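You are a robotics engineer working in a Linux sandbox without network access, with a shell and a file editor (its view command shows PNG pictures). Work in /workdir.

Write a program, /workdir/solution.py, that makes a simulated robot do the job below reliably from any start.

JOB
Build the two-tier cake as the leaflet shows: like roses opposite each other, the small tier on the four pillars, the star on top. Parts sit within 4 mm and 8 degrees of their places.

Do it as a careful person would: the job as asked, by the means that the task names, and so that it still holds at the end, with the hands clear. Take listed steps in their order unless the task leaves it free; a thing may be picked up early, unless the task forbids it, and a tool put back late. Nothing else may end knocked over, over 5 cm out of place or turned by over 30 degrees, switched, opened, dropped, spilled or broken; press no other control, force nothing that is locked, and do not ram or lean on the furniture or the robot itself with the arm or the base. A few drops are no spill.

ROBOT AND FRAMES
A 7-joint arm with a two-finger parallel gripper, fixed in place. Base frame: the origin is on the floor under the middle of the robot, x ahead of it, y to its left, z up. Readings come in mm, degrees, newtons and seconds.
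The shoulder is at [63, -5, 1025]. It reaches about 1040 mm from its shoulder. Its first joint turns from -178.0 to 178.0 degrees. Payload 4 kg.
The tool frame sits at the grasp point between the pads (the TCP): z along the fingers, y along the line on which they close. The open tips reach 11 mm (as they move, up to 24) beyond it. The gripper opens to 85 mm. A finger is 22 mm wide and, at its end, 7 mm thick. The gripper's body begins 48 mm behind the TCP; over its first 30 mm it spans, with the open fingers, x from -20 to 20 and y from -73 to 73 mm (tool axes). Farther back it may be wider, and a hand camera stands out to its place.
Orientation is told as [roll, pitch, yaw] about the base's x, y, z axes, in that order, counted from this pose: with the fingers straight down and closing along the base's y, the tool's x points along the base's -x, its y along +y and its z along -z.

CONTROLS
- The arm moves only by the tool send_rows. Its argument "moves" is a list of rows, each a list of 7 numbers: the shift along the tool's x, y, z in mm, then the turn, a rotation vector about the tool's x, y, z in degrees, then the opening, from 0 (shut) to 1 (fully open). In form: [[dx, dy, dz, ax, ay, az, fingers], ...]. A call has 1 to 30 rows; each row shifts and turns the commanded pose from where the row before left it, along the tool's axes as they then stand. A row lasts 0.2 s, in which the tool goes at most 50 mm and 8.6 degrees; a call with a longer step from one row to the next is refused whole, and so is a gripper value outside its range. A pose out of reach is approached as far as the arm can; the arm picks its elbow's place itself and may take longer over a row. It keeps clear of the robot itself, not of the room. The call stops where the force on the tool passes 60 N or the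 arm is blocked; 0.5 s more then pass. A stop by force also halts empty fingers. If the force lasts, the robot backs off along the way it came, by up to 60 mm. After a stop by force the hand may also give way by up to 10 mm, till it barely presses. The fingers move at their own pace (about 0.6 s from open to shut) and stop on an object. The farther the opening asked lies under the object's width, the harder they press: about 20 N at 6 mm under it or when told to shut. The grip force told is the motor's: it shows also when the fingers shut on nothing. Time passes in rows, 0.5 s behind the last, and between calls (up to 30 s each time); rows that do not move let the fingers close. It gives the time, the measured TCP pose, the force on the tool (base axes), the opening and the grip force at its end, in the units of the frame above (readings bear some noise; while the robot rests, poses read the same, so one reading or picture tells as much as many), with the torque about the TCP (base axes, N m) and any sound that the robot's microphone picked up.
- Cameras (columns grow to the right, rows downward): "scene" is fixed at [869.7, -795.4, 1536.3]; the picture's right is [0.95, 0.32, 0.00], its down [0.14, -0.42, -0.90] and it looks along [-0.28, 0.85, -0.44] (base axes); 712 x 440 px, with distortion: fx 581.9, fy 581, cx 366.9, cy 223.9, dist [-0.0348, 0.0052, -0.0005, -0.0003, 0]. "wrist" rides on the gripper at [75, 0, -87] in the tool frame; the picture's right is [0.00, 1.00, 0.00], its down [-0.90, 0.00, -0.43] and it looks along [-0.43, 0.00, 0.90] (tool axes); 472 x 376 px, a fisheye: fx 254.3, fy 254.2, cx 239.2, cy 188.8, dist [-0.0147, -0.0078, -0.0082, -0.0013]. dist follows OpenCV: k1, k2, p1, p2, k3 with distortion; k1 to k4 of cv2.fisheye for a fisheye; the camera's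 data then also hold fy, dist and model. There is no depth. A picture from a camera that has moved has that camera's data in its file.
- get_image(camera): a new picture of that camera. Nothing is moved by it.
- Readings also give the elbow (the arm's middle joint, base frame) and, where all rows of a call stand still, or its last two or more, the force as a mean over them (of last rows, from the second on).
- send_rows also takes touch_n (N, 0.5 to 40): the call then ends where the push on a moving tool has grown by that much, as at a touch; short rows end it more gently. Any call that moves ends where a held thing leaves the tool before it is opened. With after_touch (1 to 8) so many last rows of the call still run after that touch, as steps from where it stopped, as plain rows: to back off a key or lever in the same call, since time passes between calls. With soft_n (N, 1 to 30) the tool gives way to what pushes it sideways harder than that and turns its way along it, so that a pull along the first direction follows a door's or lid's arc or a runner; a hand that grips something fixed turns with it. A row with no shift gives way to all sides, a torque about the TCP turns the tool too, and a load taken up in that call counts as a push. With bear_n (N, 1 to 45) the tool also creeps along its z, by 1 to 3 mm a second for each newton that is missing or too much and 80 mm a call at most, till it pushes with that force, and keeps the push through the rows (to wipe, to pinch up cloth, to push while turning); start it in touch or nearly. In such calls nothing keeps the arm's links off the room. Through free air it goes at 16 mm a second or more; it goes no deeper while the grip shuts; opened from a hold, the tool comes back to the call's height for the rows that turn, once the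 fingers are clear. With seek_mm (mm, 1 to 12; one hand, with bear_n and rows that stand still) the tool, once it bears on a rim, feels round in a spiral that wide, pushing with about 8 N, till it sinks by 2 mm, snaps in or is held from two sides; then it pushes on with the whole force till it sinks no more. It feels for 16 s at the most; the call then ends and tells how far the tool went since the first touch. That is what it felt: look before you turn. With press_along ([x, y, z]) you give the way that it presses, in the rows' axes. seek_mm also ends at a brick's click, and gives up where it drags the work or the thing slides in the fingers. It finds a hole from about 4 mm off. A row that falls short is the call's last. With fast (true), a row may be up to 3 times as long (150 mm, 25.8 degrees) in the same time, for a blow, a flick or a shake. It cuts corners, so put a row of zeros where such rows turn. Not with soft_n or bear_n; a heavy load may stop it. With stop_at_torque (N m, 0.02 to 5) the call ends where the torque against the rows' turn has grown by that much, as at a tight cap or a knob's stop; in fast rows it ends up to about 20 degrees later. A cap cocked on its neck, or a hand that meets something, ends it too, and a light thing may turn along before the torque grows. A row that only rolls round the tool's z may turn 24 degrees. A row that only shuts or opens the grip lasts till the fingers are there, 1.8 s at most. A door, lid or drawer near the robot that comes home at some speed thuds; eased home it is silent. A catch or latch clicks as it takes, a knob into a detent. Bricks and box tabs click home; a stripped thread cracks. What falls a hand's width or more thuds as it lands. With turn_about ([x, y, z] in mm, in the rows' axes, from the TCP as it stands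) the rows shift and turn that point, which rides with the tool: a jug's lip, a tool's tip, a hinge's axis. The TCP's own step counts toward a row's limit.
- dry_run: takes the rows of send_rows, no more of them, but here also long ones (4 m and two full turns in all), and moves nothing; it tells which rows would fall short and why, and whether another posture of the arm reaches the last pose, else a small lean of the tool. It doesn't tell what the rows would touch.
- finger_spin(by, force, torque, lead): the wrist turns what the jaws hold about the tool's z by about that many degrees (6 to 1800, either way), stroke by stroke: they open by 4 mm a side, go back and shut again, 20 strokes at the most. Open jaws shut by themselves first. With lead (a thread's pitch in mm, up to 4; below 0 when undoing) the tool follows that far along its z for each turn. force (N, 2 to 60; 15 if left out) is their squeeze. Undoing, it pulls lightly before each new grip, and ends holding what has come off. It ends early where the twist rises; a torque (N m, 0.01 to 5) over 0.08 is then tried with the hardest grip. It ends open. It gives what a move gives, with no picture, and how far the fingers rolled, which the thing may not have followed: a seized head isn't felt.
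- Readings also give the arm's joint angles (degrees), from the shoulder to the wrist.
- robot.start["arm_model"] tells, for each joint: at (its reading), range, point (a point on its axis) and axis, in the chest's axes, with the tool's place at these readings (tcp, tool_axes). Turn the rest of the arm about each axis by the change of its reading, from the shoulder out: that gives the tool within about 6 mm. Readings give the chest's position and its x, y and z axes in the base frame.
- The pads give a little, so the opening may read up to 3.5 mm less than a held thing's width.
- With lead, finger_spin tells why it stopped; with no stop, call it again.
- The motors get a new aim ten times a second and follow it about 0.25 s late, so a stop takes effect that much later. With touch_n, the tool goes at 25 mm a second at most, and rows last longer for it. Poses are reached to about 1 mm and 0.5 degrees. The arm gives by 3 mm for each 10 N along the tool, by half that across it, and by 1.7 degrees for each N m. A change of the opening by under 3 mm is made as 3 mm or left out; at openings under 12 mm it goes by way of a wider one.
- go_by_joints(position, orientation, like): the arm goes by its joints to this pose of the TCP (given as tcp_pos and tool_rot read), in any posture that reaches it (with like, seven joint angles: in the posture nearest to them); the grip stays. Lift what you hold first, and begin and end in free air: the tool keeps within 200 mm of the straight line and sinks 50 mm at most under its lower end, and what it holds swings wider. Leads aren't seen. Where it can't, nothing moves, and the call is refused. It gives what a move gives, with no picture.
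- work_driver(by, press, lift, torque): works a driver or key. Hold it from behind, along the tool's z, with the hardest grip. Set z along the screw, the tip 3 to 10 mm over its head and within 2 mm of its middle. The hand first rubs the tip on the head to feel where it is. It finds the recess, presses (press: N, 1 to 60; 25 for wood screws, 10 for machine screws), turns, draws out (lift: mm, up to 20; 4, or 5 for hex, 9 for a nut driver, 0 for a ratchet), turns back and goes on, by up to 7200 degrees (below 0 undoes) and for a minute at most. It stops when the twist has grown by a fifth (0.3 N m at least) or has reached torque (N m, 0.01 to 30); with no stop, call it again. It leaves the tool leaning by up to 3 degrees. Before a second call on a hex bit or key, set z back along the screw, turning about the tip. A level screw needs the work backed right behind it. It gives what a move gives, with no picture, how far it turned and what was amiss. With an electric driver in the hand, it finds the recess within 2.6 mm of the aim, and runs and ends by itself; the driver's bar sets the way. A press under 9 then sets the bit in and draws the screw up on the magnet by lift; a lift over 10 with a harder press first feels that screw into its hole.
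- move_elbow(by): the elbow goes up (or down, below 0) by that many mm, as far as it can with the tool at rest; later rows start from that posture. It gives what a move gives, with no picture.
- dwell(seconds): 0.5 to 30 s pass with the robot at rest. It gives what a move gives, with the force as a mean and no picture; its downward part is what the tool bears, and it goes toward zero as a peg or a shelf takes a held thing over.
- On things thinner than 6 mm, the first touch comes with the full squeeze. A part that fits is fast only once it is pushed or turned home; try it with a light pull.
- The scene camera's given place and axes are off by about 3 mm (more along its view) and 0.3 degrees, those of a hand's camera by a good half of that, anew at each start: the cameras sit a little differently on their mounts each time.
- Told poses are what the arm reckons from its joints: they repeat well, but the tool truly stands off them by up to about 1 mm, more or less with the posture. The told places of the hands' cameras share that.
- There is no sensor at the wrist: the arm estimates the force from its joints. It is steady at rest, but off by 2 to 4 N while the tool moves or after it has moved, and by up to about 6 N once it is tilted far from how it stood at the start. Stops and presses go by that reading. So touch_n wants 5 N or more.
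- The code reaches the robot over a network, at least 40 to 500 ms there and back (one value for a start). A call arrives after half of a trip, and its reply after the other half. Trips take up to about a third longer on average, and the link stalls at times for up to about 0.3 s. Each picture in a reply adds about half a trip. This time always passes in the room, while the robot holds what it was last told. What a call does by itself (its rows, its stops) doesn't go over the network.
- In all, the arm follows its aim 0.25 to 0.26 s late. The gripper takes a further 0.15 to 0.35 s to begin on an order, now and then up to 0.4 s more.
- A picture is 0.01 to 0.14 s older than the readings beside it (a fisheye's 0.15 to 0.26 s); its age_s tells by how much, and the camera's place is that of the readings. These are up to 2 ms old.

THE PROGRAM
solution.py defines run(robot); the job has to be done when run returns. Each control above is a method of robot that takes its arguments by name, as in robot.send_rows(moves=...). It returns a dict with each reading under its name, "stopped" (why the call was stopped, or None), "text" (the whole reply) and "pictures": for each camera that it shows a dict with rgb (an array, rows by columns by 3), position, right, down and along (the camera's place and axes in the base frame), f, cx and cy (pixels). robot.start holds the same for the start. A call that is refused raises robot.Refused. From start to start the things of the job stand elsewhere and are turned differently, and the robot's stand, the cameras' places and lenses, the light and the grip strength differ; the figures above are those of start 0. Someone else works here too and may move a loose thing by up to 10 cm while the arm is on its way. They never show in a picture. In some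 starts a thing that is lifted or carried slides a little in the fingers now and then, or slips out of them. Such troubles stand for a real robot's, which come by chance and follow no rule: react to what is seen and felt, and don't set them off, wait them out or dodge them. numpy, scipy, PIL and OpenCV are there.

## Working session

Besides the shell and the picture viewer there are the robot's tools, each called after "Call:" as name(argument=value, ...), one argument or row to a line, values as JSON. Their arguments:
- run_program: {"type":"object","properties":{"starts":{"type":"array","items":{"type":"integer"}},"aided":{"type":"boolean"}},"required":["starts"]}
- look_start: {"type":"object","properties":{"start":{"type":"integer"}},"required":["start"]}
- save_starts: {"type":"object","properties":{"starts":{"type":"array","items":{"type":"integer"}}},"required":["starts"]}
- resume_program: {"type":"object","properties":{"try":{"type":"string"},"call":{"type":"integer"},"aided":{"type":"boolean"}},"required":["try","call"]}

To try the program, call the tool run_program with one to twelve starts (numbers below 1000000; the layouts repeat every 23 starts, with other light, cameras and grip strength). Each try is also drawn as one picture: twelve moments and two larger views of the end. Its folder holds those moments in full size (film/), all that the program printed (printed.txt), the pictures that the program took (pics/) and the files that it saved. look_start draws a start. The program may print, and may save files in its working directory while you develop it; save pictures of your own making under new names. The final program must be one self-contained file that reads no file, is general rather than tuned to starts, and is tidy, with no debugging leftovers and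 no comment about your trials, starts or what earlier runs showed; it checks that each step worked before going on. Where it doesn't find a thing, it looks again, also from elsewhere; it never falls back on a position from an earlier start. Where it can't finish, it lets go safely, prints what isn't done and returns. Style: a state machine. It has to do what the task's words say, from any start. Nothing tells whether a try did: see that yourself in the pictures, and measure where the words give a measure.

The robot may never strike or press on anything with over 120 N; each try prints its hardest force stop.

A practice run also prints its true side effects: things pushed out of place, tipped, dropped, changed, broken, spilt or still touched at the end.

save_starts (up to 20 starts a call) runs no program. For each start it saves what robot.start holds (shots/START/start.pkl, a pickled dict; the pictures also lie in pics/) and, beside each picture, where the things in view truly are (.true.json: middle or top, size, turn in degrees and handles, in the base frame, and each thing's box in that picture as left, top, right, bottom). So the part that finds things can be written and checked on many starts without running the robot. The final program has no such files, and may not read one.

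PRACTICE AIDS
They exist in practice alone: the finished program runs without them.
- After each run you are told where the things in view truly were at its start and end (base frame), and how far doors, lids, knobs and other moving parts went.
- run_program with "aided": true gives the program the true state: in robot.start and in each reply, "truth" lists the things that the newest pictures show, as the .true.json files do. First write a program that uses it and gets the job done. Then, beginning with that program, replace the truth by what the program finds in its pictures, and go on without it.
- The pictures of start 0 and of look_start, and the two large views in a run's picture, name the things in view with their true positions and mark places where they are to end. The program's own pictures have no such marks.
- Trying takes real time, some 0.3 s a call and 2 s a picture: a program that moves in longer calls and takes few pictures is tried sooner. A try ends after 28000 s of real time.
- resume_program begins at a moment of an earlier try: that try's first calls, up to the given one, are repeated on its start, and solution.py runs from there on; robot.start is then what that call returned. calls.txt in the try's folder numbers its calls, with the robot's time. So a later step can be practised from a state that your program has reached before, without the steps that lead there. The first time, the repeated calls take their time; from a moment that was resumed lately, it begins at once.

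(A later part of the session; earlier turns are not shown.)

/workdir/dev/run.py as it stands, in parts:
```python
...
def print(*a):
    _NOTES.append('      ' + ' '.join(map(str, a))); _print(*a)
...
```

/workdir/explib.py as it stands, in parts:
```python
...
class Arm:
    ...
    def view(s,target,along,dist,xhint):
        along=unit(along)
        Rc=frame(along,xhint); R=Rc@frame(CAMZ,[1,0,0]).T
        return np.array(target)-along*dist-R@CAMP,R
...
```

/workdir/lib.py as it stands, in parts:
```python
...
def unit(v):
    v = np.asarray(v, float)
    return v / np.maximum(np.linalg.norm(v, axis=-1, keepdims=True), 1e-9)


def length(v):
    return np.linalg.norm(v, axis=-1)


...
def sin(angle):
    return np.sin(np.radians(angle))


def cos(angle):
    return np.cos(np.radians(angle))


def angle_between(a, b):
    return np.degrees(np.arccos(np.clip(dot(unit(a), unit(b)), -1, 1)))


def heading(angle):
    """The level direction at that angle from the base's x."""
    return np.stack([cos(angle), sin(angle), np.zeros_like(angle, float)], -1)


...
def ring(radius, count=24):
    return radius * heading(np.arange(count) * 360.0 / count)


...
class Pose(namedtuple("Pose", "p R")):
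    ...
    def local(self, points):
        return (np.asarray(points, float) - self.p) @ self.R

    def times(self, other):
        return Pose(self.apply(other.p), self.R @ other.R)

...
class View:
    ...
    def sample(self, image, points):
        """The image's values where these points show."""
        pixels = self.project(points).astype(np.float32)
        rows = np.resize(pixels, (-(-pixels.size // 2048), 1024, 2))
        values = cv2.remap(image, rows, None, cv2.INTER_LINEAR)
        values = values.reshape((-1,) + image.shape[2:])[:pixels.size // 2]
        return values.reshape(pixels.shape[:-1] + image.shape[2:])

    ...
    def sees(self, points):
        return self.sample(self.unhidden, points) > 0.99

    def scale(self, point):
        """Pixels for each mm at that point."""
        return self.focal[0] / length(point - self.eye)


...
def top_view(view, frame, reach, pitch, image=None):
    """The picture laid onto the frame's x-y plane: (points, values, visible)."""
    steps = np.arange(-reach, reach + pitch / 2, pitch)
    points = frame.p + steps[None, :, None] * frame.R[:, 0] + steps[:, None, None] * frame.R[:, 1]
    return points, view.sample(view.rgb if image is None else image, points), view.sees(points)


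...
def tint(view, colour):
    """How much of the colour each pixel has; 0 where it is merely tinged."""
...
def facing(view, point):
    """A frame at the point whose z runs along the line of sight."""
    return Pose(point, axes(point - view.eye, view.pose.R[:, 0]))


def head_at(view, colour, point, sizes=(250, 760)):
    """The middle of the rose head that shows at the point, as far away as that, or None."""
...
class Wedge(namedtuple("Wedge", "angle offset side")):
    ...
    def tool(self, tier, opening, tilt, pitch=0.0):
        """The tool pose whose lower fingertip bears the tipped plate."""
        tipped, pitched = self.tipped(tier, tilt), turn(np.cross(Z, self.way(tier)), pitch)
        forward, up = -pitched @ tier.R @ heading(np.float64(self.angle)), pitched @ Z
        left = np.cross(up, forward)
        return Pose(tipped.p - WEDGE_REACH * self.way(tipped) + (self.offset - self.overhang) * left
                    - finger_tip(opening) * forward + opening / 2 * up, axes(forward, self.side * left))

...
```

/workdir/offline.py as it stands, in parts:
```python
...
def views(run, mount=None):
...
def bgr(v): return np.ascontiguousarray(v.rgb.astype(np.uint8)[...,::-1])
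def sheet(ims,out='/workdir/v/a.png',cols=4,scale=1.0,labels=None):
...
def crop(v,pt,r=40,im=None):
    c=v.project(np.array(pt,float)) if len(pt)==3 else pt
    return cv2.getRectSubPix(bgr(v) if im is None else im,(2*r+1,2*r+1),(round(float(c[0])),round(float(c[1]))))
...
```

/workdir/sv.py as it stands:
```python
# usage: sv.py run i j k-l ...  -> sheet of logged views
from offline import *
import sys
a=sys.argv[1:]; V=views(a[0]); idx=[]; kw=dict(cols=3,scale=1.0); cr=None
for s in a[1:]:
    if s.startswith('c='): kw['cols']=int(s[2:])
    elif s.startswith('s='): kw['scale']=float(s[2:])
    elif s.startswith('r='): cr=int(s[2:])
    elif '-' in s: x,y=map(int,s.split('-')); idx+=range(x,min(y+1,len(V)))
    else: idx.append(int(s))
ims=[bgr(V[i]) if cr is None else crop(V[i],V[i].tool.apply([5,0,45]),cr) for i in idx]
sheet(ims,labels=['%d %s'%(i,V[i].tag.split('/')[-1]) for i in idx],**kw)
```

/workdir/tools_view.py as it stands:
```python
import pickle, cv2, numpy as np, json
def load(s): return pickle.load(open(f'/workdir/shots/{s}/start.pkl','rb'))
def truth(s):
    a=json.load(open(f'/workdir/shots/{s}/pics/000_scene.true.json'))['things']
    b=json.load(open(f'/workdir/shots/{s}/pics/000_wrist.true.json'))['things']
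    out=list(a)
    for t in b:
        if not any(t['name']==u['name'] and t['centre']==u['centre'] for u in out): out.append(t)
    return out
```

View /workdir/v/a.png

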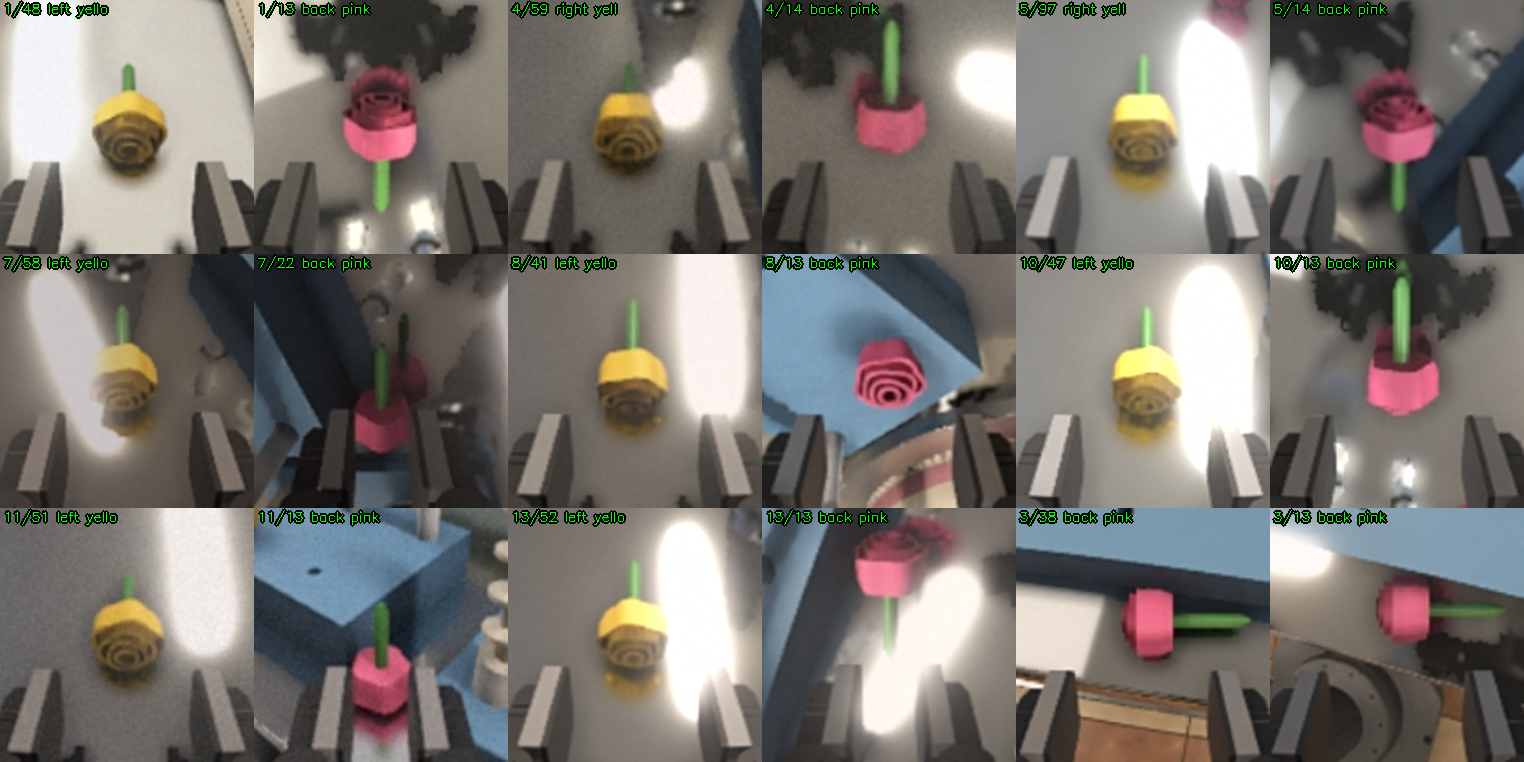

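```bash
cd /workdir && for s in 6 12; do grep -v "choose\|recover" runs/034_start$s/notes.txt | cut -c1-130 | head -40; done; grep -v "choose" runs/034_start13/notes.txt | cut -c1-130 | head -24
```

```text
         dry: would fall short: row 12, 13, 14, 15, 16, 17, 18, 19, 20, 21, 22, 23, 24, 25, 26, 27, 28 (row 12: joint 6, 7 at its 
         dry: would fall short: row 12, 13, 14, 15, 16, 17, 18, 19, 20, 21, 22, 23, 24, 25, 26, 27, 28 (row 12: joint 6, 7 at its 
/survey c0 v0-10 cpu4 t46.9 
back pink rose/find c34 v10-13 cpu1 t56.0 [-116.   155.2   13.3] tilt 90
back pink rose/pick c44 v13-14 cpu8 t75.0 hold [ 0.  0. 20.] ax [-1.0, 0.0, 0.0] w 25.7
back pink rose/lay c51 v14-14 cpu2 t88.5 
back pink rose/find c56 v14-17 cpu1 t100.9 [ 78.6 -57.5  43.3] tilt 90
back pink rose/pick c66 v17-18 cpu1 t119.7 hold [-3.  0. 19.] ax [0.21, 0.0, 0.98] w 25.2
      tilt 1.4 hole [-0.2 -0.7 -0. ]
      depth 20.6
back pink rose/insert c74 v18-19 cpu1 t134.9 
back pink rose/check c81 v19-20 cpu0 t134.9 
left yellow rose/find c82 v20-23 cpu1 t146.8 [-129.    62.7   13.3] tilt 72
left yellow rose/pick c92 v23-24 cpu4 t168.7 hold [ 0.  0. 17.] ax [0.97, 0.0, 0.26] w 25.2
left yellow rose/lay c102 v24-24 cpu0 t176.9 
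left yellow rose/find c107 v24-26 cpu0 t184.6 
      left yellow rose: the part is not where it was
left yellow rose/find c118 v27-30 cpu1 t198.2 [-40.4 133.6  13.3] tilt 89
left yellow rose/pick c128 v30-31 cpu3 t211.5 hold [ 0.  0. 20.] ax [0.97, 0.0, 0.26] w 26.0
left yellow rose/lay c135 v31-31 cpu0 t220.5 
left yellow rose/find c140 v31-34 cpu1 t232.5 [-49.4  87.1  13.3] tilt 71
left yellow rose/pick c150 v34-35 cpu0 t243.5 hold [-3.  0. 19.] ax [0.34, 0.0, 0.94] w 26.0
      tilt 1.9 hole [ 0.2 -0.4 -0. ]
      depth 20.4
left yellow rose/insert c157 v35-36 cpu0 t253.8 
left yellow rose/check c163 v36-37 cpu0 t253.8 
right yellow rose/find c164 v37-46 cpu2 t279.9 
      right yellow rose: the part is not where it was
right yellow rose/find c196 v47-57 cpu2 t312.4 
      right yellow rose: the part is not where it was
right yellow rose/find c231 v58-67 cpu1 t342.2 
      right yellow rose: the part is not where it was
right yellow rose/find c263 v68-78 cpu2 t374.4 
      right yellow rose: the part is not where it was
right yellow rose/find c298 v79-88 cpu2 t404.5 
      right yellow rose: the part is not where it was
right yellow rose/find c330 v89-99 cpu2 t436.8 
      right yellow rose: the part is not where it was
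      Not done: right yellow rose, front pink rose, back left pillar, back right pillar, front left pillar, front right pillar, sm
right yellow rose/finish c365 v100-100 cpu0 t441.0 
         dry: would fall short: row 12, 14, 17, 21 (row 12: joint 1 at its end (1 is at the shoulder); short by 2.0 mm and 3.0 deg
/survey c0 v0-10 cpu4 t52.5 
back pink rose/find c34 v10-11 cpu0 t57.0 
      back pink rose: the part is not where it was
back pink rose/find c42 v12-15 cpu1 t72.8 [150.1 -58.4  13.3] tilt 88
back pink rose/pick c52 v15-15 cpu3 t72.8 
      back pink rose: the part can not be reached
back pink rose/find c56 v16-19 cpu1 t93.4 [149.9 -58.5  17.3] tilt 85
back pink rose/pick c66 v19-19 cpu3 t93.4 
      back pink rose: the part can not be reached
         call 70  ['out of reach, approached as far as the arm can: row 3 (row 3: joint 6 at its end (1 is at the shoulder); short
back pink rose/find c70 v20-23 cpu1 t110.7 [150.1 -58.7  13.4] tilt 90
back pink rose/pick c80 v23-23 cpu3 t110.7 
      back pink rose: the part can not be reached
back pink rose/find c84 v24-27 cpu1 t129.5 [150.4 -58.6  13.4] tilt 89
back pink rose/pick c94 v27-27 cpu3 t129.5 
      back pink rose: the part can not be reached
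back pink rose/find c98 v28-31 cpu1 t148.1 [150.6 -58.5  13.3] tilt 88
back pink rose/pick c108 v31-31 cpu3 t148.1 
      back pink rose: the part can not be reached
      Not done: back pink rose, left yellow rose, right yellow rose, front pink rose, back left pillar, back right pillar, front l
back pink rose/finish c112 v32-32 cpu0 t156.4 
         dry: would fall short: row 12, 13, 14, 16, 19 (row 12: joint 1 at its end (1 is at the shoulder); short by 4.0 mm and 4.0
/survey c0 v0-10 cpu3 t50.4 
back pink rose/find c34 v10-13 cpu1 t60.8 [-84.9  38.9  13.3] tilt 91
back pink rose/pick c44 v13-14 cpu3 t78.1 
      back pink rose: the part has left the fingers
back pink rose/recover c51 v14-15 cpu0 t82.9 
back pink rose/find c55 v15-18 cpu1 t94.5 [-35.2 150.8  13.3] tilt 89
back pink rose/pick c65 v18-19 cpu3 t108.1 hold [ 0.  0. 17.] ax [-1.0, 0.0, 0.0] w 26.0
back pink rose/lay c72 v19-19 cpu0 t118.1 
back pink rose/find c77 v19-22 cpu1 t131.1 [ 56.7 127.9  13.3] tilt 89
back pink rose/pick c87 v22-23 cpu0 t144.3 hold [-3.  0. 19.] ax [0.47, 0.0, 0.88] w 25.5
      tilt 1.3 hole [0.1 0.  0. ]
      depth 20.5
back pink rose/insert c94 v23-24 cpu1 t156.1 
back pink rose/check c100 v24-25 cpu0 t156.1 
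left yellow rose/find c101 v25-28 cpu1 t168.6 [-64.8 -99.9  13.3] tilt 89
left yellow rose/pick c111 v28-29 cpu6 t184.7 
      left yellow rose: the fingers shut to 19.2 mm
left yellow rose/recover c117 v29-30 cpu0 t189.3 
left yellow rose/find c121 v30-33 cpu1 t203.0 [ -67.  -110.2   13.4] tilt 89
left yellow rose/pick c131 v33-34 cpu5 t219.3 hold [-26.   0.  19.] ax [1.0, 0.0, 0.0] w 5.2
left yellow rose/lay c138 v34-34 cpu1 t229.4 
left yellow rose/find c143 v34-37 cpu1 t240.3 [ 55.7 129.3  13.4] tilt 90
left yellow rose/pick c153 v37-38 cpu0 t246.4 
```

```bash
cd /workdir && grep -v "choose" runs/034_start2/notes.txt | cut -c1-130 | tail -36; grep -E "^(42[6-9]|43[0-4]|33[0-2]) " runs/034_start2/moves.txt | cut -c1-260
```

```text
      hold [ 393.   420.9 1026.3] 14.0 0.48 9.6 8.7
      pillars [-0.6 -1.1 -0.3] 0.37
      hold [ 393.1  423.9 1039.1] 14.3 0.47 10.4 8.7
      pillars [-0.5 -1.8  0.2] 0.41
small tier/set_tier c393 v91-94 cpu3 t725.2 
      seat [ 0.2  0.4 -0.3] 0.4 0.44
small tier/seat_tier c409 v94-97 cpu1 t737.6 
star/find c419 v97-97 cpu0 t740.1 [ 0.  0. 77.] tilt 0
star/pick c420 v97-98 cpu0 t752.7 hold [ 0.  0. 16.] ax [0.34, 0.0, 0.94] w 5.9
      tilt 3.2 hole [0.4 0.9 0. ]
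      tilt 0.1 hole [0.3 1.  0. ]
         call 433 stopped in row 14: the force on the tool changed by as much as was ask [] [1.6, -1.5, 3.1]
      depth 15.0
star/insert c427 v98-100 cpu1 t762.2 hold [ 0. -0. 16.] ax [0.39, -0.0, 0.92] w 5.9
      star: the part does not go into its hole
star/recover c433 v100-101 cpu0 t765.9 hold [ 0. -0. 16.] ax [0.39, -0.0, 0.92] w 5.9
      tilt 0.8 hole [0.7 0.8 0. ]
         call 440 stopped in row 13: the force on the tool changed by as much as was ask [] [2.0, -0.7, 3.0]
      depth 12.5
star/insert c436 v101-102 cpu0 t771.6 hold [ 0. -0. 16.] ax [0.39, -0.0, 0.92] w 5.9
      star: the part does not go into its hole
star/recover c440 v102-103 cpu0 t775.3 hold [ 0. -0. 16.] ax [0.39, -0.0, 0.92] w 5.9
      tilt 0.8 hole [0.2 1.1 0. ]
         call 447 stopped in row 13: the force on the tool changed by as much as was ask [] [0.4, -0.5, 1.1]
      depth 12.8
star/insert c443 v103-104 cpu0 t781.2 hold [ 0. -0. 16.] ax [0.39, -0.0, 0.92] w 5.9
      star: the part does not go into its hole
star/recover c447 v104-105 cpu0 t784.9 hold [ 0. -0. 16.] ax [0.39, -0.0, 0.92] w 5.9
      tilt 0.2 hole [0.  0.9 0. ]
         call 454 stopped in row 14: the force on the tool changed by as much as was ask [] [1.1, -0.3, 2.7]
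      depth 16.1
star/insert c450 v105-106 cpu0 t790.9 hold [ 0. -0. 16.] ax [0.4, -0.0, 0.92] w 5.9
      star: the part does not go into its hole
star/recover c454 v106-107 cpu0 t792.1 hold [ 0. -0. 16.] ax [0.4, -0.0, 0.92] w 5.9
      Not done: star
star/finish c456 v107-107 cpu0 t792.1 hold [ 0. -0. 16.] ax [0.4, -0.0, 0.92] w 5.9
330 send_rows n=2 {} t=541.4 p=[313.5, 418.0, 1058.2] r=[1.0, -0.9, -160.1] F=[0.9, 0.3, 0.5] T=[-0.04, 0.27, -0.12] w=21.1 g=35.7 j=[92.3, 34.6, 63.2, 72.1, -29.7, 91.6, -14.2] None ["joints allow a turn about the tool's z of: [180.0, -210.0]"]
332 send_rows n=26 {'touch_n': 5} t=546.9 p=[326.2, 422.1, 995.7] r=[0.7, -0.8, -160.1] F=[0.5, 1.5, -0.6] T=[-0.06, 0.26, -0.1] w=21.1 g=35.9 j=[91.1, 38.3, 61.6, 78.9, -32.8, 83.1, -10.6] stopped in row 21: the force on the tool changed by as much as was ask
426 send_rows n=1 {} t=750.5 p=[570.6, 189.5, 942.1] r=[-0.2, -20.1, 135.1] F=[-0.6, 0.2, 2.2] T=[-0.06, -0.07, -0.04] w=5.9 g=35.0 j=[20.2, 45.1, 20.0, 63.0, -29.2, 88.2, -44.4] None ['mean force: [-0.58, 0.21, 2.31]', "joints allow a turn about the tool's z 
427 send_rows n=7 {} t=752.7 p=[569.9, 189.3, 986.6] r=[-0.2, -20.1, 135.0] F=[0.1, 0.8, 1.6] T=[-0.08, 0.12, 0.01] w=5.9 g=35.0 j=[19.7, 43.3, 20.0, 58.0, -28.6, 94.3, -47.0] None ["joints allow a turn about the tool's z of: [140.0, -270.0]"]
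429 send_rows n=13 {} t=756.7 p=[390.9, 418.2, 1138.8] r=[0.0, -19.8, 130.4] F=[0.9, 0.8, 1.9] T=[-0.23, 0.28, 0.03] w=5.9 g=34.8 j=[49.3, 30.4, 19.1, 52.9, -29.6, 99.7, -86.7] None ["joints allow a turn about the tool's z of: [100.0, -280.0]"]
431 send_rows n=2 {} t=758.3 p=[392.2, 418.1, 1138.2] r=[0.3, -23.0, 130.4] F=[-0.1, -0.1, 2.4] T=[-0.17, 0.13, -0.16] w=5.9 g=35.2 j=[47.1, 30.7, 18.3, 53.6, -32.3, 99.8, -85.3] None ["joints allow a turn about the tool's z of: [100.0, -280.0]"]
433 send_rows n=18 {'touch_n': 5} t=762.2 p=[396.0, 414.0, 1103.3] r=[0.2, -22.2, 130.4] F=[1.6, -1.5, 3.1] T=[-0.39, -0.06, -0.08] w=5.9 g=34.7 j=[47.5, 30.4, 18.2, 60.2, -31.1, 94.0, -82.3] stopped in row 14: the force on the tool changed by as much as was a
434 dwell n=0 {'seconds': 0.5} t=763.5 p=[396.0, 414.1, 1103.3] r=[0.2, -22.3, 130.4] F=[1.7, -1.6, 3.2] T=[-0.34, -0.04, -0.06] w=5.9 g=34.8 j=[47.5, 30.4, 18.1, 60.2, -31.1, 94.1, -82.3] None ['mean force: [1.61, -1.55, 3.14]']
```

```bash
cd /workdir && cat > t22.py <<'EOF'
from offline import *
import sys
V=views(sys.argv[1])
for v in V[int(sys.argv[2]):int(sys.argv[3])]:
    for t in v.truth or []:
        if sys.argv[4] in t['name']: print(v.n,v.tag.split('/')[-1],v.tool.p,t['centre'],t['yaw'],t.get('tilt'),t['size'],'in tool',v.tool.local(t['centre']), None if v.hold is None else v.tool.times(v.hold).p)
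EOF
python3 t22.py 034_start2 96 108 star; grep -E "^(454|455|456) " runs/034_start2/moves.txt | cut -c1-160;  python3 sv.py 034_start2 97-102 c=3 r=90 s=2.2
```

```text
96 look_from [ 354.3  360.3 1106.2] [567.0, 190.0, 904.0] -45.0 2 [49.0, 6.0, 98.0] in tool [ 65.9 313.8 111.1] None
97 pick [581.5 177.9 983.5] [567.0, 190.0, 904.0] -45.0 2 [49.0, 6.0, 98.0] in tool [ 9.7  1.8 81.1] None
98 insert [ 391.5  418.2 1138.4] [388.0, 421.0, 1096.0] -50.0 2 [49.0, 6.0, 98.0] in tool [10.3  0.8 41.4] [ 387.9  422.3 1123.4]
99 insert [ 392.6  418.1 1138.1] [388.0, 423.0, 1095.0] -49.0 5 [49.0, 6.0, 98.0] in tool [10.6  0.1 42.3] [ 388.5  422.8 1123.4]
100 recover [ 396.7  414.3 1103.4] [392.0, 419.0, 1061.0] -49.0 5 [49.0, 6.0, 98.0] in tool [ 9.9  0.4 41.7] [ 392.7  418.9 1088.6]
101 insert [ 392.7  417.6 1138.9] [388.0, 423.0, 1096.0] -50.0 6 [49.0, 6.0, 98.0] in tool [10.7 -0.1 42.1] [ 388.5  422.5 1124.2]
102 recover [ 396.5  412.6 1105.2] [392.0, 418.0, 1063.0] -50.0 5 [49.0, 6.0, 98.0] in tool [10.2 -0.2 41.6] [ 392.4  417.4 1090.5]
103 insert [ 392.3  418.7 1138.9] [388.0, 424.0, 1096.0] -50.0 6 [49.0, 6.0, 98.0] in tool [11.1 -0.3 42. ] [ 388.1  423.6 1124.3]
104 recover [ 396.1  412.6 1104.6] [392.0, 417.0, 1062.0] -50.0 5 [49.0, 6.0, 98.0] in tool [11.2  0.2 41.5] [ 392.   417.4 1089.9]
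105 insert [ 391.4  418.1 1138.5] [387.0, 423.0, 1096.0] -50.0 5 [49.0, 6.0, 98.0] in tool [10.8  0.  41.7] [ 387.3  422.9 1123.8]
106 recover [ 395.9  414.1 1101.9] [392.0, 419.0, 1059.0] -50.0 4 [49.0, 6.0, 98.0] in tool [10.7 -0.3 42. ] [ 391.9  418.8 1087.1]
454 send_rows n=18 {'touch_n': 5} t=790.9 p=[395.4, 414.1, 1101.7] r=[0.1, -22.7, 130.4] F=[1.1, -0.3, 2.7] T=[-0.43, -0.04, -0.02] w=5.9 g=34.9 j=[46.4, 30.1, 
455 dwell n=0 {'seconds': 0.5} t=792.1 p=[395.4, 414.1, 1101.8] r=[0.1, -22.7, 130.4] F=[1.5, -0.7, 2.6] T=[-0.44, -0.06, -0.02] w=5.9 g=34.6 j=[46.5, 30.1, 16.
```

View /workdir/v/a.png

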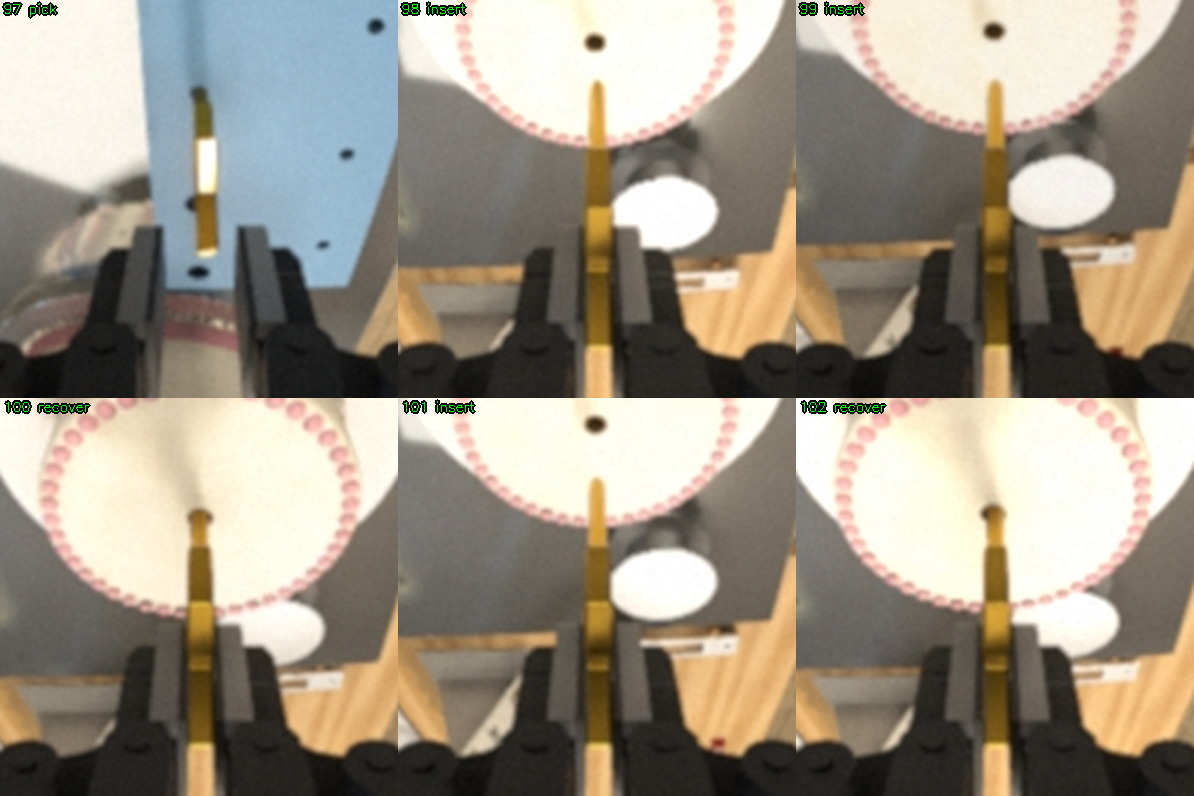

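```bash
cd /workdir && cat > t23.py <<'EOF'
from offline import *
import sys
MID={'rose':15.5,'pillar':41,'star':23}
for d in sorted(glob.glob('runs/%s_*'%sys.argv[1])):
    V=views(d); last=None
    for v in V:
        if v.hold is None or 'tier' in v.step or not v.tag.endswith('insert'): continue
        k=v.step.split()[-1]; part=v.tool.times(v.hold); c=part.p+MID[k]*part.axis
        ts=[t for t in v.truth if k in t['name']]
        t=min(ts,key=lambda t:length(t['centre']-c))
        print(d[-7:],v.n,v.step[:14].ljust(14),'err in part frame',part.R.T@(t['centre']-c),'tilt',t.get('tilt'),'assumed %.0f'%angle_between(part.axis,-Z),'w',v.opening,'g',v.last['grip_force'])
EOF
python3 t23.py 034 | grep -v "start2 10[1-9]"; grep -E "^(4[89]|5[01]) " runs/034_start13/moves.txt | cut -c1-200; python3 t22.py 034_start13 13 16 pink
```

```text
_start1 18 back pink rose err in part frame [0.1 0.4 1.1] tilt 0 assumed 0 w 25.5 g 26.9
start10 18 back pink rose err in part frame [ 0.6 -0.6  0.3] tilt 1 assumed 0 w 25.6 g 29.9
start11 22 back pink rose err in part frame [ 0.  -0.2 -2.3] tilt 2 assumed 0 w 25.2 g 32.2
start13 23 back pink rose err in part frame [-0.8  0.5 -1.6] tilt 2 assumed 0 w 25.5 g 38.5
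_start2 19 back pink rose err in part frame [-2.  -0.1  0.1] tilt 1 assumed 0 w 25.1 g 36.0
_start2 20 back pink rose err in part frame [-0.6  0.  -0.2] tilt 2 assumed 0 w 25.1 g 35.6
_start2 30 left yellow ro err in part frame [-0.7  0.4 -0.7] tilt 1 assumed 0 w 25.7 g 35.5
_start2 63 right yellow r err in part frame [-1.6  1.  -1.5] tilt 1 assumed 0 w 25.1 g 35.7
_start2 64 right yellow r err in part frame [-0.5 -0.7 -0.3] tilt 3 assumed 0 w 25.1 g 35.9
_start2 70 front pink ros err in part frame [-1.1  0.3 -0.5] tilt 1 assumed 0 w 25.7 g 35.5
_start2 71 front pink ros err in part frame [-0.4 -0.2  0.5] tilt 4 assumed 0 w 25.7 g 36.1
_start2 74 back left pill err in part frame [ 0.6  0.1 -0.5] tilt 0 assumed 0 w 21.1 g 35.5
_start2 77 back right pil err in part frame [ 0.4 -0.6  0.9] tilt 0 assumed 0 w 21.1 g 35.7
_start2 80 front left pil err in part frame [ 0.8 -0.5  1.5] tilt 1 assumed 0 w 21.1 g 36.1
_start2 81 front left pil err in part frame [0.1 0.4 1.4] tilt 2 assumed 0 w 21.1 g 35.7
_start2 84 front right pi err in part frame [-1.3  0.9  3.7] tilt 1 assumed 0 w 21.1 g 35.9
_start2 98 star           err in part frame [1.  0.8 4.4] tilt 2 assumed 0 w 5.9 g 34.8
_start2 99 star           err in part frame [-0.5  0.2  5.4] tilt 5 assumed 0 w 5.9 g 35.2
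_start4 19 back pink rose err in part frame [-0.4  0.1  0.7] tilt 1 assumed 0 w 25.3 g 23.9
_start4 29 left yellow ro err in part frame [-0.4 -0.2  0.2] tilt 1 assumed 0 w 25.3 g 23.3
_start5 39 back pink rose err in part frame [ 0.3 -0.1 -1.8] tilt 0 assumed 0 w 25.7 g 25.5
_start5 58 left yellow ro err in part frame [ 1.1 -0.1 -0.9] tilt 0 assumed 0 w 26.0 g 25.7
_start5 59 left yellow ro err in part frame [ 1.1  0.2 -3.1] tilt 4 assumed 1 w 26.0 g 25.8
_start6 18 back pink rose err in part frame [-1.7  0.1  1.1] tilt 1 assumed 0 w 25.2 g 25.5
_start6 35 left yellow ro err in part frame [-0.1  1.1 -2.4] tilt 1 assumed 0 w 26.0 g 25.6
_start7 27 back pink rose err in part frame [-1.1 -0.1  0.6] tilt 1 assumed 0 w 25.2 g 29.8
_start7 29 back pink rose err in part frame [-0.5 -0.4 -0. ] tilt 1 assumed 0 w 25.2 g 30.0
_start8 14 back pink rose err in part frame [-0.3 -0.5  0.7] tilt 4 assumed 0 w 25.3 g 21.7
_start8 15 back pink rose err in part frame [-0.1  0.5 -0.2] tilt 1 assumed 0 w 25.3 g 22.0
49 send_rows n=11 {'touch_n': 8} t=74.8 p=[562.7, 212.4, 882.7] r=[-30.3, -0.9, -18.2] F=[-0.9, -0.6, 3.8] T=[0.25, -0.32, -0.04] w=15.6 g=0.1 j=[32.0, 58.3, -3.7, 49.7, 21.7, 96.4, 124.6] None ["join
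50 send_rows n=1 {} t=76.1 p=[562.7, 212.5, 882.7] r=[-30.3, -0.9, -18.2] F=[-0.8, -0.7, 3.9] T=[0.25, -0.31, -0.05] w=0.0 g=31.5 j=[32.0, 58.3, -3.7, 49.7, 21.7, 96.4, 124.6] None ['mean force: [-0.8
51 send_rows n=7 {} t=78.1 p=[562.6, 212.1, 927.9] r=[-30.3, -1.0, -18.2] F=[-0.6, -2.0, 1.3] T=[0.3, -0.11, -0.03] w=0.0 g=31.6 j=[32.0, 56.1, -3.9, 46.0, 22.0, 101.9, 126.6] None ["joints allow a tu
13 pick [569.6 234.  921.9] [634.0, 249.0, 863.0] 108.0 90 [26.0, 26.0, 49.0] in tool [-55.5  59.9  34.3] None
13 pick [569.6 234.  921.9] [549.0, 205.0, 863.0] -109.0 90 [26.0, 26.0, 49.0] in tool [11.4  0.3 67.9] None
14 recover [562.7 212.2 927.8] [634.0, 249.0, 863.0] 108.0 90 [26.0, 26.0, 49.0] in tool [-55.1  82.6  27.8] None
14 recover [562.7 212.2 927.8] [590.0, 179.0, 863.0] -123.0 90 [26.0, 26.0, 49.0] in tool [-35.3  13.1  68.1] None
15 look_from [ 645.8  240.7 1017.1] [634.0, 249.0, 863.0] 108.0 90 [26.0, 26.0, 49.0] in tool [ 33.5 -14.8 150.4] None
15 look_from [ 645.8  240.7 1017.1] [590.0, 179.0, 863.0] -123.0 90 [26.0, 26.0, 49.0] in tool [  9.4 -93.8 147.5] None
```

```bash
cd /workdir && python3 - <<'EOF'
from offline import *
A=views('034_start12'); B=views('034_start6')
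ims=[bgr(A[i]) for i in (10,12,13)]+[bgr(B[i]) for i in (24,25,44,45,55,56)]
sheet(ims,cols=3,labels=['12/10','12/12','12/13','6/24','6/25','6/44','6/45','6/55','6/56'])
EOF
cat t5.py
```

```text
from offline import *
from tools_view import truth, load
import time,sys
class Fake:
    def __init__(s,st): s.start=st
def world(s):
    T=truth(s); st=[t for t in T if 'star' in t['name']][0]; B=level_pose(*st['centre'][:2],850,-45)
    arm=Arm(Fake(load(s))); P=Planner(arm); arm.aim=P.home()
    P.things.update(fixtures(B)); L=[t for t in T if 'large' in t['name']]
    cake=nearest_quarter(level_pose(*L[0]['centre'][:2],932,L[0]['yaw']),-45)
    P.things['cake']=cake_solids(cake); P.things['leaflet']=leaflet_solids(leaflet_frame(B,-280,max(215,B.local(cake.p)[1]+140),0))
    tier=Pose(B.apply([-541,0,45]),B.R); P.things['tier']=TIER.solids(tier)
    for i,(x,y) in enumerate(RACK_PILLAR_SOCKETS): P.things['p%d'%i]=PILLAR.solids(upright(PILLAR,B.apply([x,y,5])))
    P.things['star']=STAR.solids(upright(STAR,B.apply([0,0,5]),B.R[:,0]))
    R=[]
    for t in T:
        if 'rose' in t['name']:
            ax=heading(t['yaw']+90)*sin(t['tilt'])-Z*cos(t['tilt']); c=np.array(t['centre'])
            if 60<t['tilt']<80: c[2]+=2
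            R.append((t['name'][0],Pose(c-15.5*ax,axes(ax,Z+.01*X)))); P.things['r%d'%(len(R)-1)]=ROSE.solids(R[-1][1])
    if s==7: R.append(('p',Pose(B.apply([120,31+4,13]),axes(heading(113.),Z)))); P.things['r3']=ROSE.solids(R[-1][1])
    return P,B,cake,tier,R
if __name__=='__main__':
  sl=lambda l:np.degrees(np.arctan2(l.hold.R[0,2],l.hold.R[2,2])).round()
  for s in map(int,sys.argv[1:]) if len(sys.argv)>1 else range(23):
    P,B,cake,tier,R=world(s); t0=time.time(); out=[]
    for i,(c,r) in enumerate(R):
        n='r%d'%i; hole=cake.apply(CAKE_HOLES[0 if c=='y' else 1])
        pl=P.plan_pick(n,r,TO_INSERT[ROSE],lambda l:P.insert_options(l,hole,20)[1].min(),np.arange(0,360,15.))
        if pl is not None and pl[0]<3.5: out.append('%s direct %d %.1f'%(c,sl(pl[2]),pl[0])); continue
        places=P.resting_places(n,ROSE,B)
        pl=P.plan_pick(n,r,TO_LAY[ROSE],lambda l:P.lay_options(n,l,places)[1].min(),np.arange(0,360,15.))
        if pl is None: out.append(c+' NONE %s'%B.local(r.p)); continue
        t,co=P.lay_options(n,pl[2],places); k=co.argmin(); q=places[0][k//2]
        out.append('%s lay %d/%d w%d %.1f>(%d,%d,a%d %.1f)'%(c,angle_between(pl[2].hold.axis,Z),np.degrees(np.arcsin(pl[2].hold.axis[1])).round(),pl[2].width,pl[0],*B.local(q.p)[:2],wrap(bearing(q.axis)+45),places[1][k//2]))
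    print('%2d'%s,' | '.join(out),'t%.0f'%(time.time()-t0),flush=True)
def tier_world(s):
    P,B,cake,tier,R=world(s)
    for k in list(P.things):
        if k[0] in 'rp' and k!='rack': del P.things[k]
    P.things['small tier']=P.things.pop('tier')
    for i,h in enumerate(cake.apply(CAKE_HOLES)):
        k=ROSE if i<4 else PILLAR
        P.things['s%d'%i]=k.solids(upright(k,h-SEATED[k]*Z))
    return P,B,cake,tier
```

View /workdir/v/a.png

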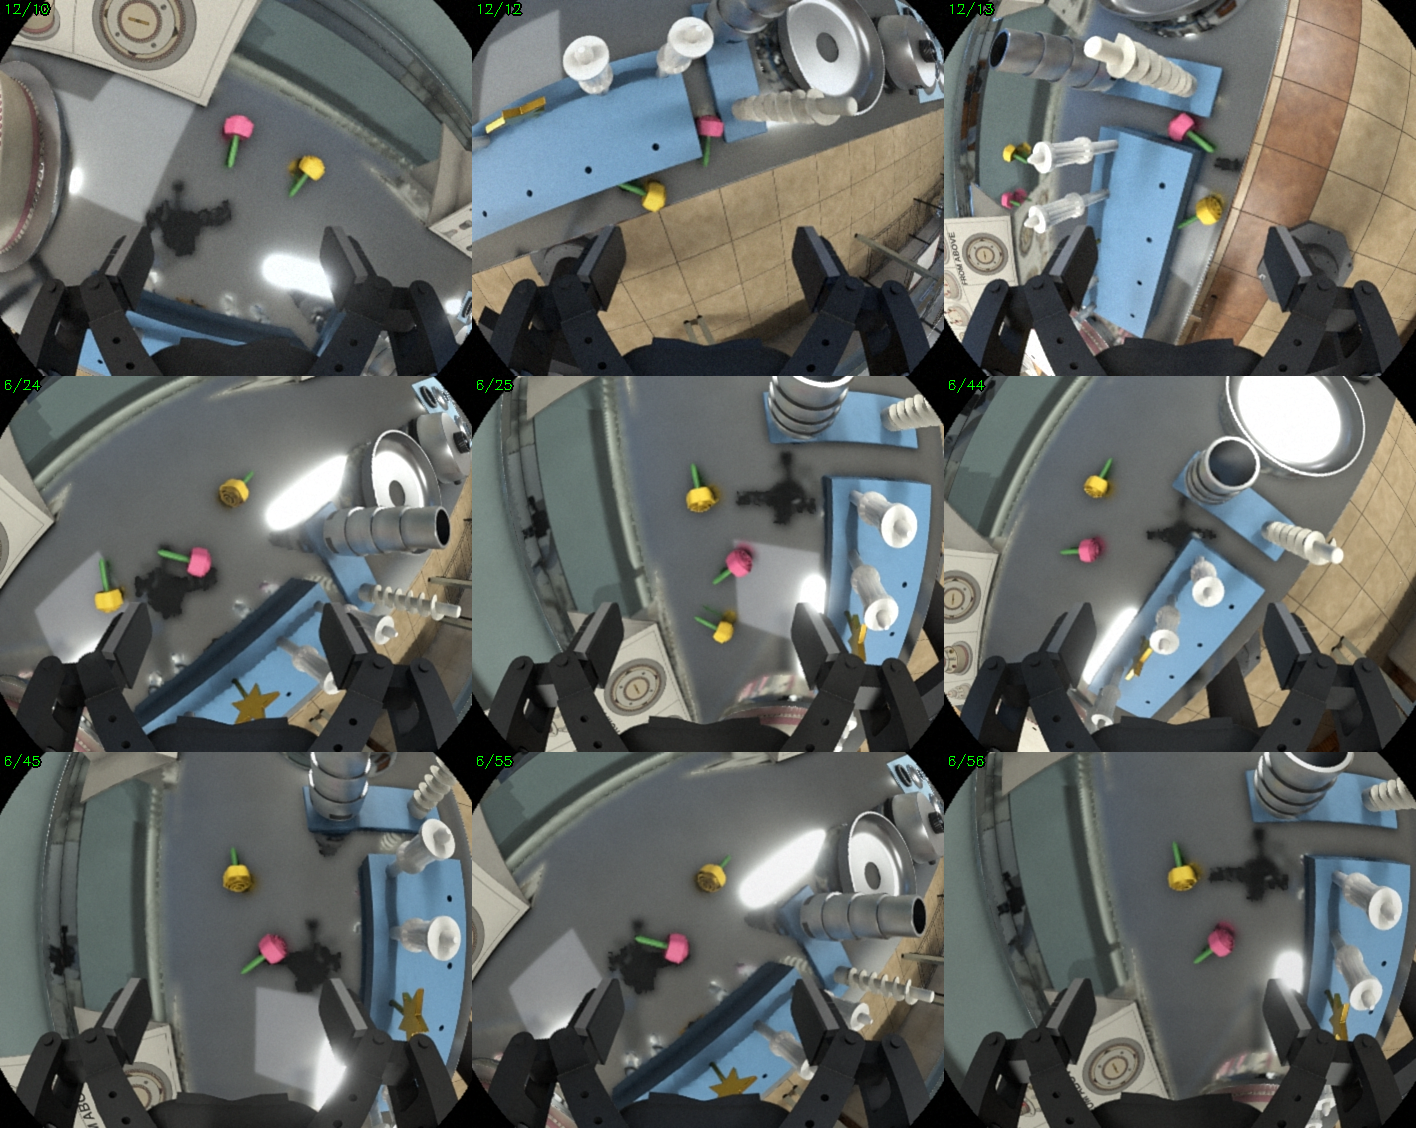

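```bash
cd /workdir && cat > t24.py <<'EOF'
# head_at over all logged views against the truth
from offline import *
import sys
def dataset():
    D=[]
    for d in sorted(glob.glob('runs/034_*'))+sorted(glob.glob('runs/03[5-9]_*')):
        try: V=views(d)
        except Exception: continue
        for v in V[6:]:
            if v.hold is not None or v.truth is None: continue
            for t in v.truth:
                if 'rose' not in t['name'] or t['centre'][2]>900: continue
                c=np.array(t['centre']); 
                if not v.sees(c+ring(28,12)).all() or v.scale(c)<0.75 or angle_between(v.eye-c,Z)>50: continue
                D.append((d[-7:],v,t))
    return D
def head_truth(v,t):
    c=np.array(t['centre'],float); tilt=t['tilt']
    if tilt<20: return c+14*Z
    if tilt>160: return c-14*Z
    col=t['name'].split()[0]; 
    if 60<tilt<80: c[2]+=2
    hs=[c-14*(heading(np.float64(a))*sin(tilt)-Z*cos(tilt)) for a in t['yaw']+np.array([90,-90])]
    am=[v.sample(tint(v,col),h+ring(6,8)).mean() for h in hs]
    return hs[int(np.argmax(am))]
if __name__=='__main__':
    D=dataset(); R=[]; bad=[]
    for n,v,t in D:
        col=t['name'].split()[0]; h=head_truth(v,t); s=head_at(v,col,h)
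        e=np.nan if s is None else length(np.cross(unit(s-v.eye),h-v.eye))
        R.append((col=='pink',e))
        if not e<3: bad.append((n,v,t,h,e))
    R=np.array(R,float)
    for k in (0,1):
        e=R[R[:,0]==k,1]; print('pink' if k else 'yellow',len(e),'none',np.isnan(e).sum(),'pct',np.nanpercentile(e,[50,75,90,97]),'>3',(e>3).sum())
    rs=np.random.RandomState(0); pick=[bad[i] for i in sorted(rs.permutation(len(bad))[:40])]
    sheet([crop(v,h,32) for n,v,t,h,e in pick],cols=10,scale=2.3,labels=['%s/%d %.1f'%(n[-2:],v.n,e) for n,v,t,h,e in pick])
EOF
python3 t24.py
```

```text
yellow 557 none 147 pct [1.6 2.5 3.4 4.2] >3 71
pink 423 none 29 pct [1.5 2.6 4.  5.5] >3 68
```

View /workdir/v/a.png

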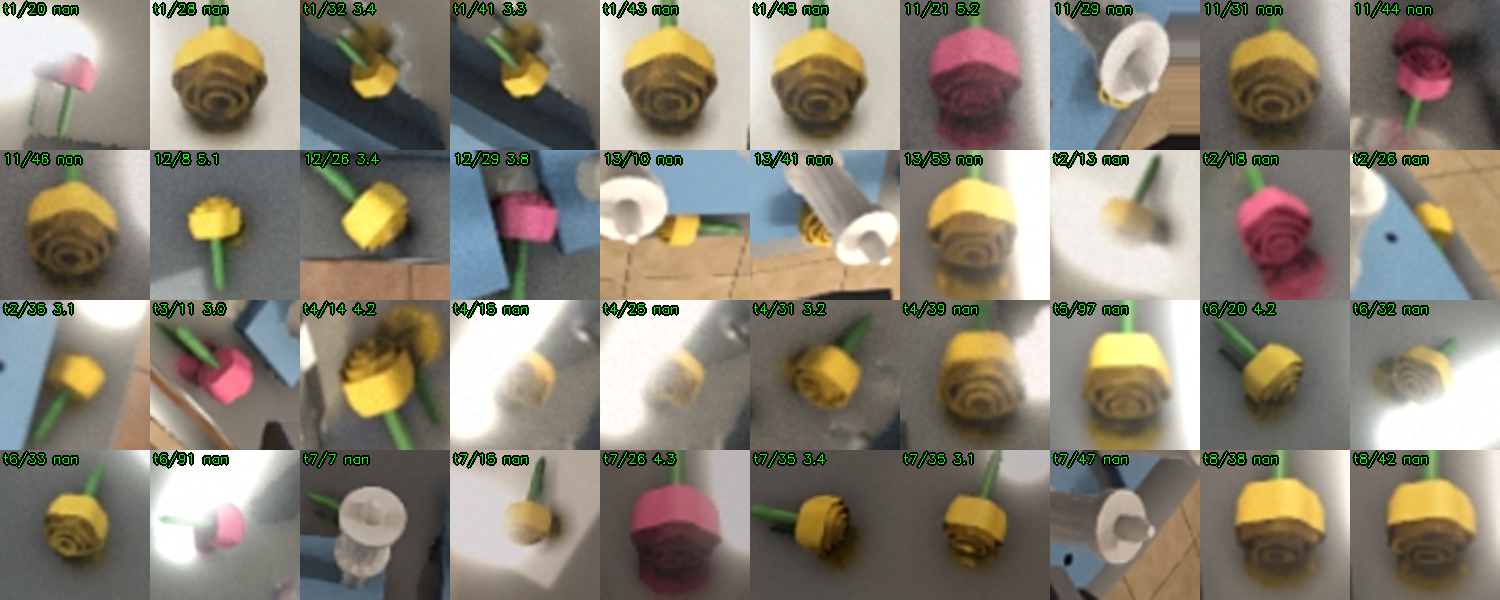

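```bash
cd /workdir && cat > t25.py <<'EOF'
from t24 import *
D=dataset(); H=[head_truth(v,t) for n,v,t in D]
def make(power,R,w,gate):
    def f(view,colour,point):
        points,amount,_=top_view(view,facing(view,point),30,1.0,tint2(view,colour,gate))
        off=length(points-point)
        level=np.percentile(amount[off<12],85)
        if level<15: return None,0,0
        E=np.clip(amount/level,0,1).astype(np.float32)**power
        r=np.hypot(*np.mgrid[-19:20,-19:20]); disc=np.clip(R+.5-r,0,1); band=((r>R+1.5)&(r<19)).astype(float)
        ins=cv2.filter2D(E,-1,disc/disc.sum()); out=cv2.filter2D(E,-1,band/band.sum())
        sc=cv2.GaussianBlur(ins-w*out,(0,0),1.0); sc[off>11]=-1
        i=np.unravel_index(sc.argmax(),sc.shape); near=sc>sc[i]-0.02
        return points[near].mean(0),ins[i],out[i]
    return f
def tint2(view,colour,gate):
    k=(colour,gate)
    if k not in view.tints:
        r,g,b=np.moveaxis(view.rgb,-1,0)
        amount,least={"pink":(np.minimum(r-g,r+2*b-3*g),0.13),"yellow":(np.minimum(np.minimum(r,g)-b,5*g-2*r-3*b),0.26)}[colour]
        if gate>=2 and colour=='yellow': amount=np.minimum(np.minimum(r,g)-b,1.5*(3*g-r-2*b))
        pur=amount/(view.rgb.max(-1)+25)
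        view.tints[k]=(amount*np.clip(pur/least-0.7,0,1) if gate==0 else amount*np.clip(2*pur/least-0.9,0,1)).astype(np.float32).clip(0)
    return view.tints[k]
if __name__=='__main__':
  for gate in (0,1,2):
   for power in (0.3,0.5,1):
    for R,w in ((12,.5),(13,1)):
        f=make(power,R,w,gate); o=[]
        for (n,v,t),h in zip(D,H):
            col=t['name'].split()[0]; s,a,b=f(v,col,h+np.array([2,-2,0])); o.append((col=='pink',np.nan if s is None else length(np.cross(unit(s-v.eye),h-v.eye)),a,b))
        o=np.array(o,float); np.set_printoptions(precision=2)
        print(gate,power,R,w,*['| none %d e%s in%s out%s'%(np.isnan(x[:,1]).sum(),np.nanpercentile(x[:,1],[50,90]),np.percentile(x[:,2],[10,50]),np.percentile(x[:,3],[90])) for x in (o[o[:,0]==0],o[o[:,0]==1])])
EOF
python3 t25.py
```

```text
0 0.3 12 0.5 | none 15 e[1.53 3.47] in[0.64 0.88] out[0.15] | none 7 e[1.38 3.45] in[0.79 0.89] out[0.22]
0 0.3 13 1 | none 15 e[1.45 3.55] in[0.58 0.83] out[0.12] | none 7 e[1.23 3.32] in[0.74 0.85] out[0.18]
0 0.5 12 0.5 | none 15 e[1.66 3.53] in[0.54 0.82] out[0.1] | none 7 e[1.36 3.67] in[0.73 0.84] out[0.16]
0 0.5 13 1 | none 15 e[1.49 3.55] in[0.48 0.76] out[0.07] | none 7 e[1.18 3.43] in[0.67 0.8 ] out[0.13]
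0 1 12 0.5 | none 15 e[1.83 4.27] in[0.39 0.71] out[0.04] | none 7 e[1.45 3.8 ] in[0.62 0.76] out[0.08]
0 1 13 1 | none 15 e[1.65 4.  ] in[0.35 0.64] out[0.03] | none 7 e[1.19 3.7 ] in[0.55 0.7 ] out[0.06]
1 0.3 12 0.5 | none 7 e[1.52 3.54] in[0.78 0.9 ] out[0.23] | none 7 e[1.53 3.46] in[0.82 0.89] out[0.25]
1 0.3 13 1 | none 7 e[1.4  3.54] in[0.73 0.87] out[0.19] | none 7 e[1.3  3.08] in[0.76 0.85] out[0.21]
1 0.5 12 0.5 | none 7 e[1.56 3.46] in[0.69 0.85] out[0.16] | none 7 e[1.42 3.35] in[0.75 0.85] out[0.18]
1 0.5 13 1 | none 7 e[1.44 3.5 ] in[0.64 0.8 ] out[0.13] | none 7 e[1.24 3.08] in[0.69 0.8 ] out[0.15]
1 1 12 0.5 | none 7 e[1.82 3.68] in[0.53 0.75] out[0.08] | none 7 e[1.5  3.63] in[0.63 0.76] out[0.09]
1 1 13 1 | none 7 e[1.48 3.53] in[0.49 0.69] out[0.06] | none 7 e[1.23 3.29] in[0.57 0.7 ] out[0.07]
2 0.3 12 0.5 | none 7 e[1.52 3.63] in[0.78 0.9 ] out[0.23] | none 7 e[1.53 3.46] in[0.82 0.89] out[0.25]
2 0.3 13 1 | none 7 e[1.4  3.55] in[0.73 0.87] out[0.19] | none 7 e[1.3  3.08] in[0.76 0.85] out[0.21]
2 0.5 12 0.5 | none 7 e[1.56 3.46] in[0.69 0.85] out[0.16] | none 7 e[1.42 3.35] in[0.75 0.85] out[0.18]
2 0.5 13 1 | none 7 e[1.44 3.55] in[0.64 0.8 ] out[0.13] | none 7 e[1.24 3.08] in[0.69 0.8 ] out[0.15]
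2 1 12 0.5 | none 7 e[1.82 3.68] in[0.54 0.75] out[0.08] | none 7 e[1.5  3.63] in[0.63 0.76] out[0.09]
2 1 13 1 | none 7 e[1.48 3.53] in[0.49 0.69] out[0.06] | none 7 e[1.23 3.29] in[0.57 0.7 ] out[0.07]
```

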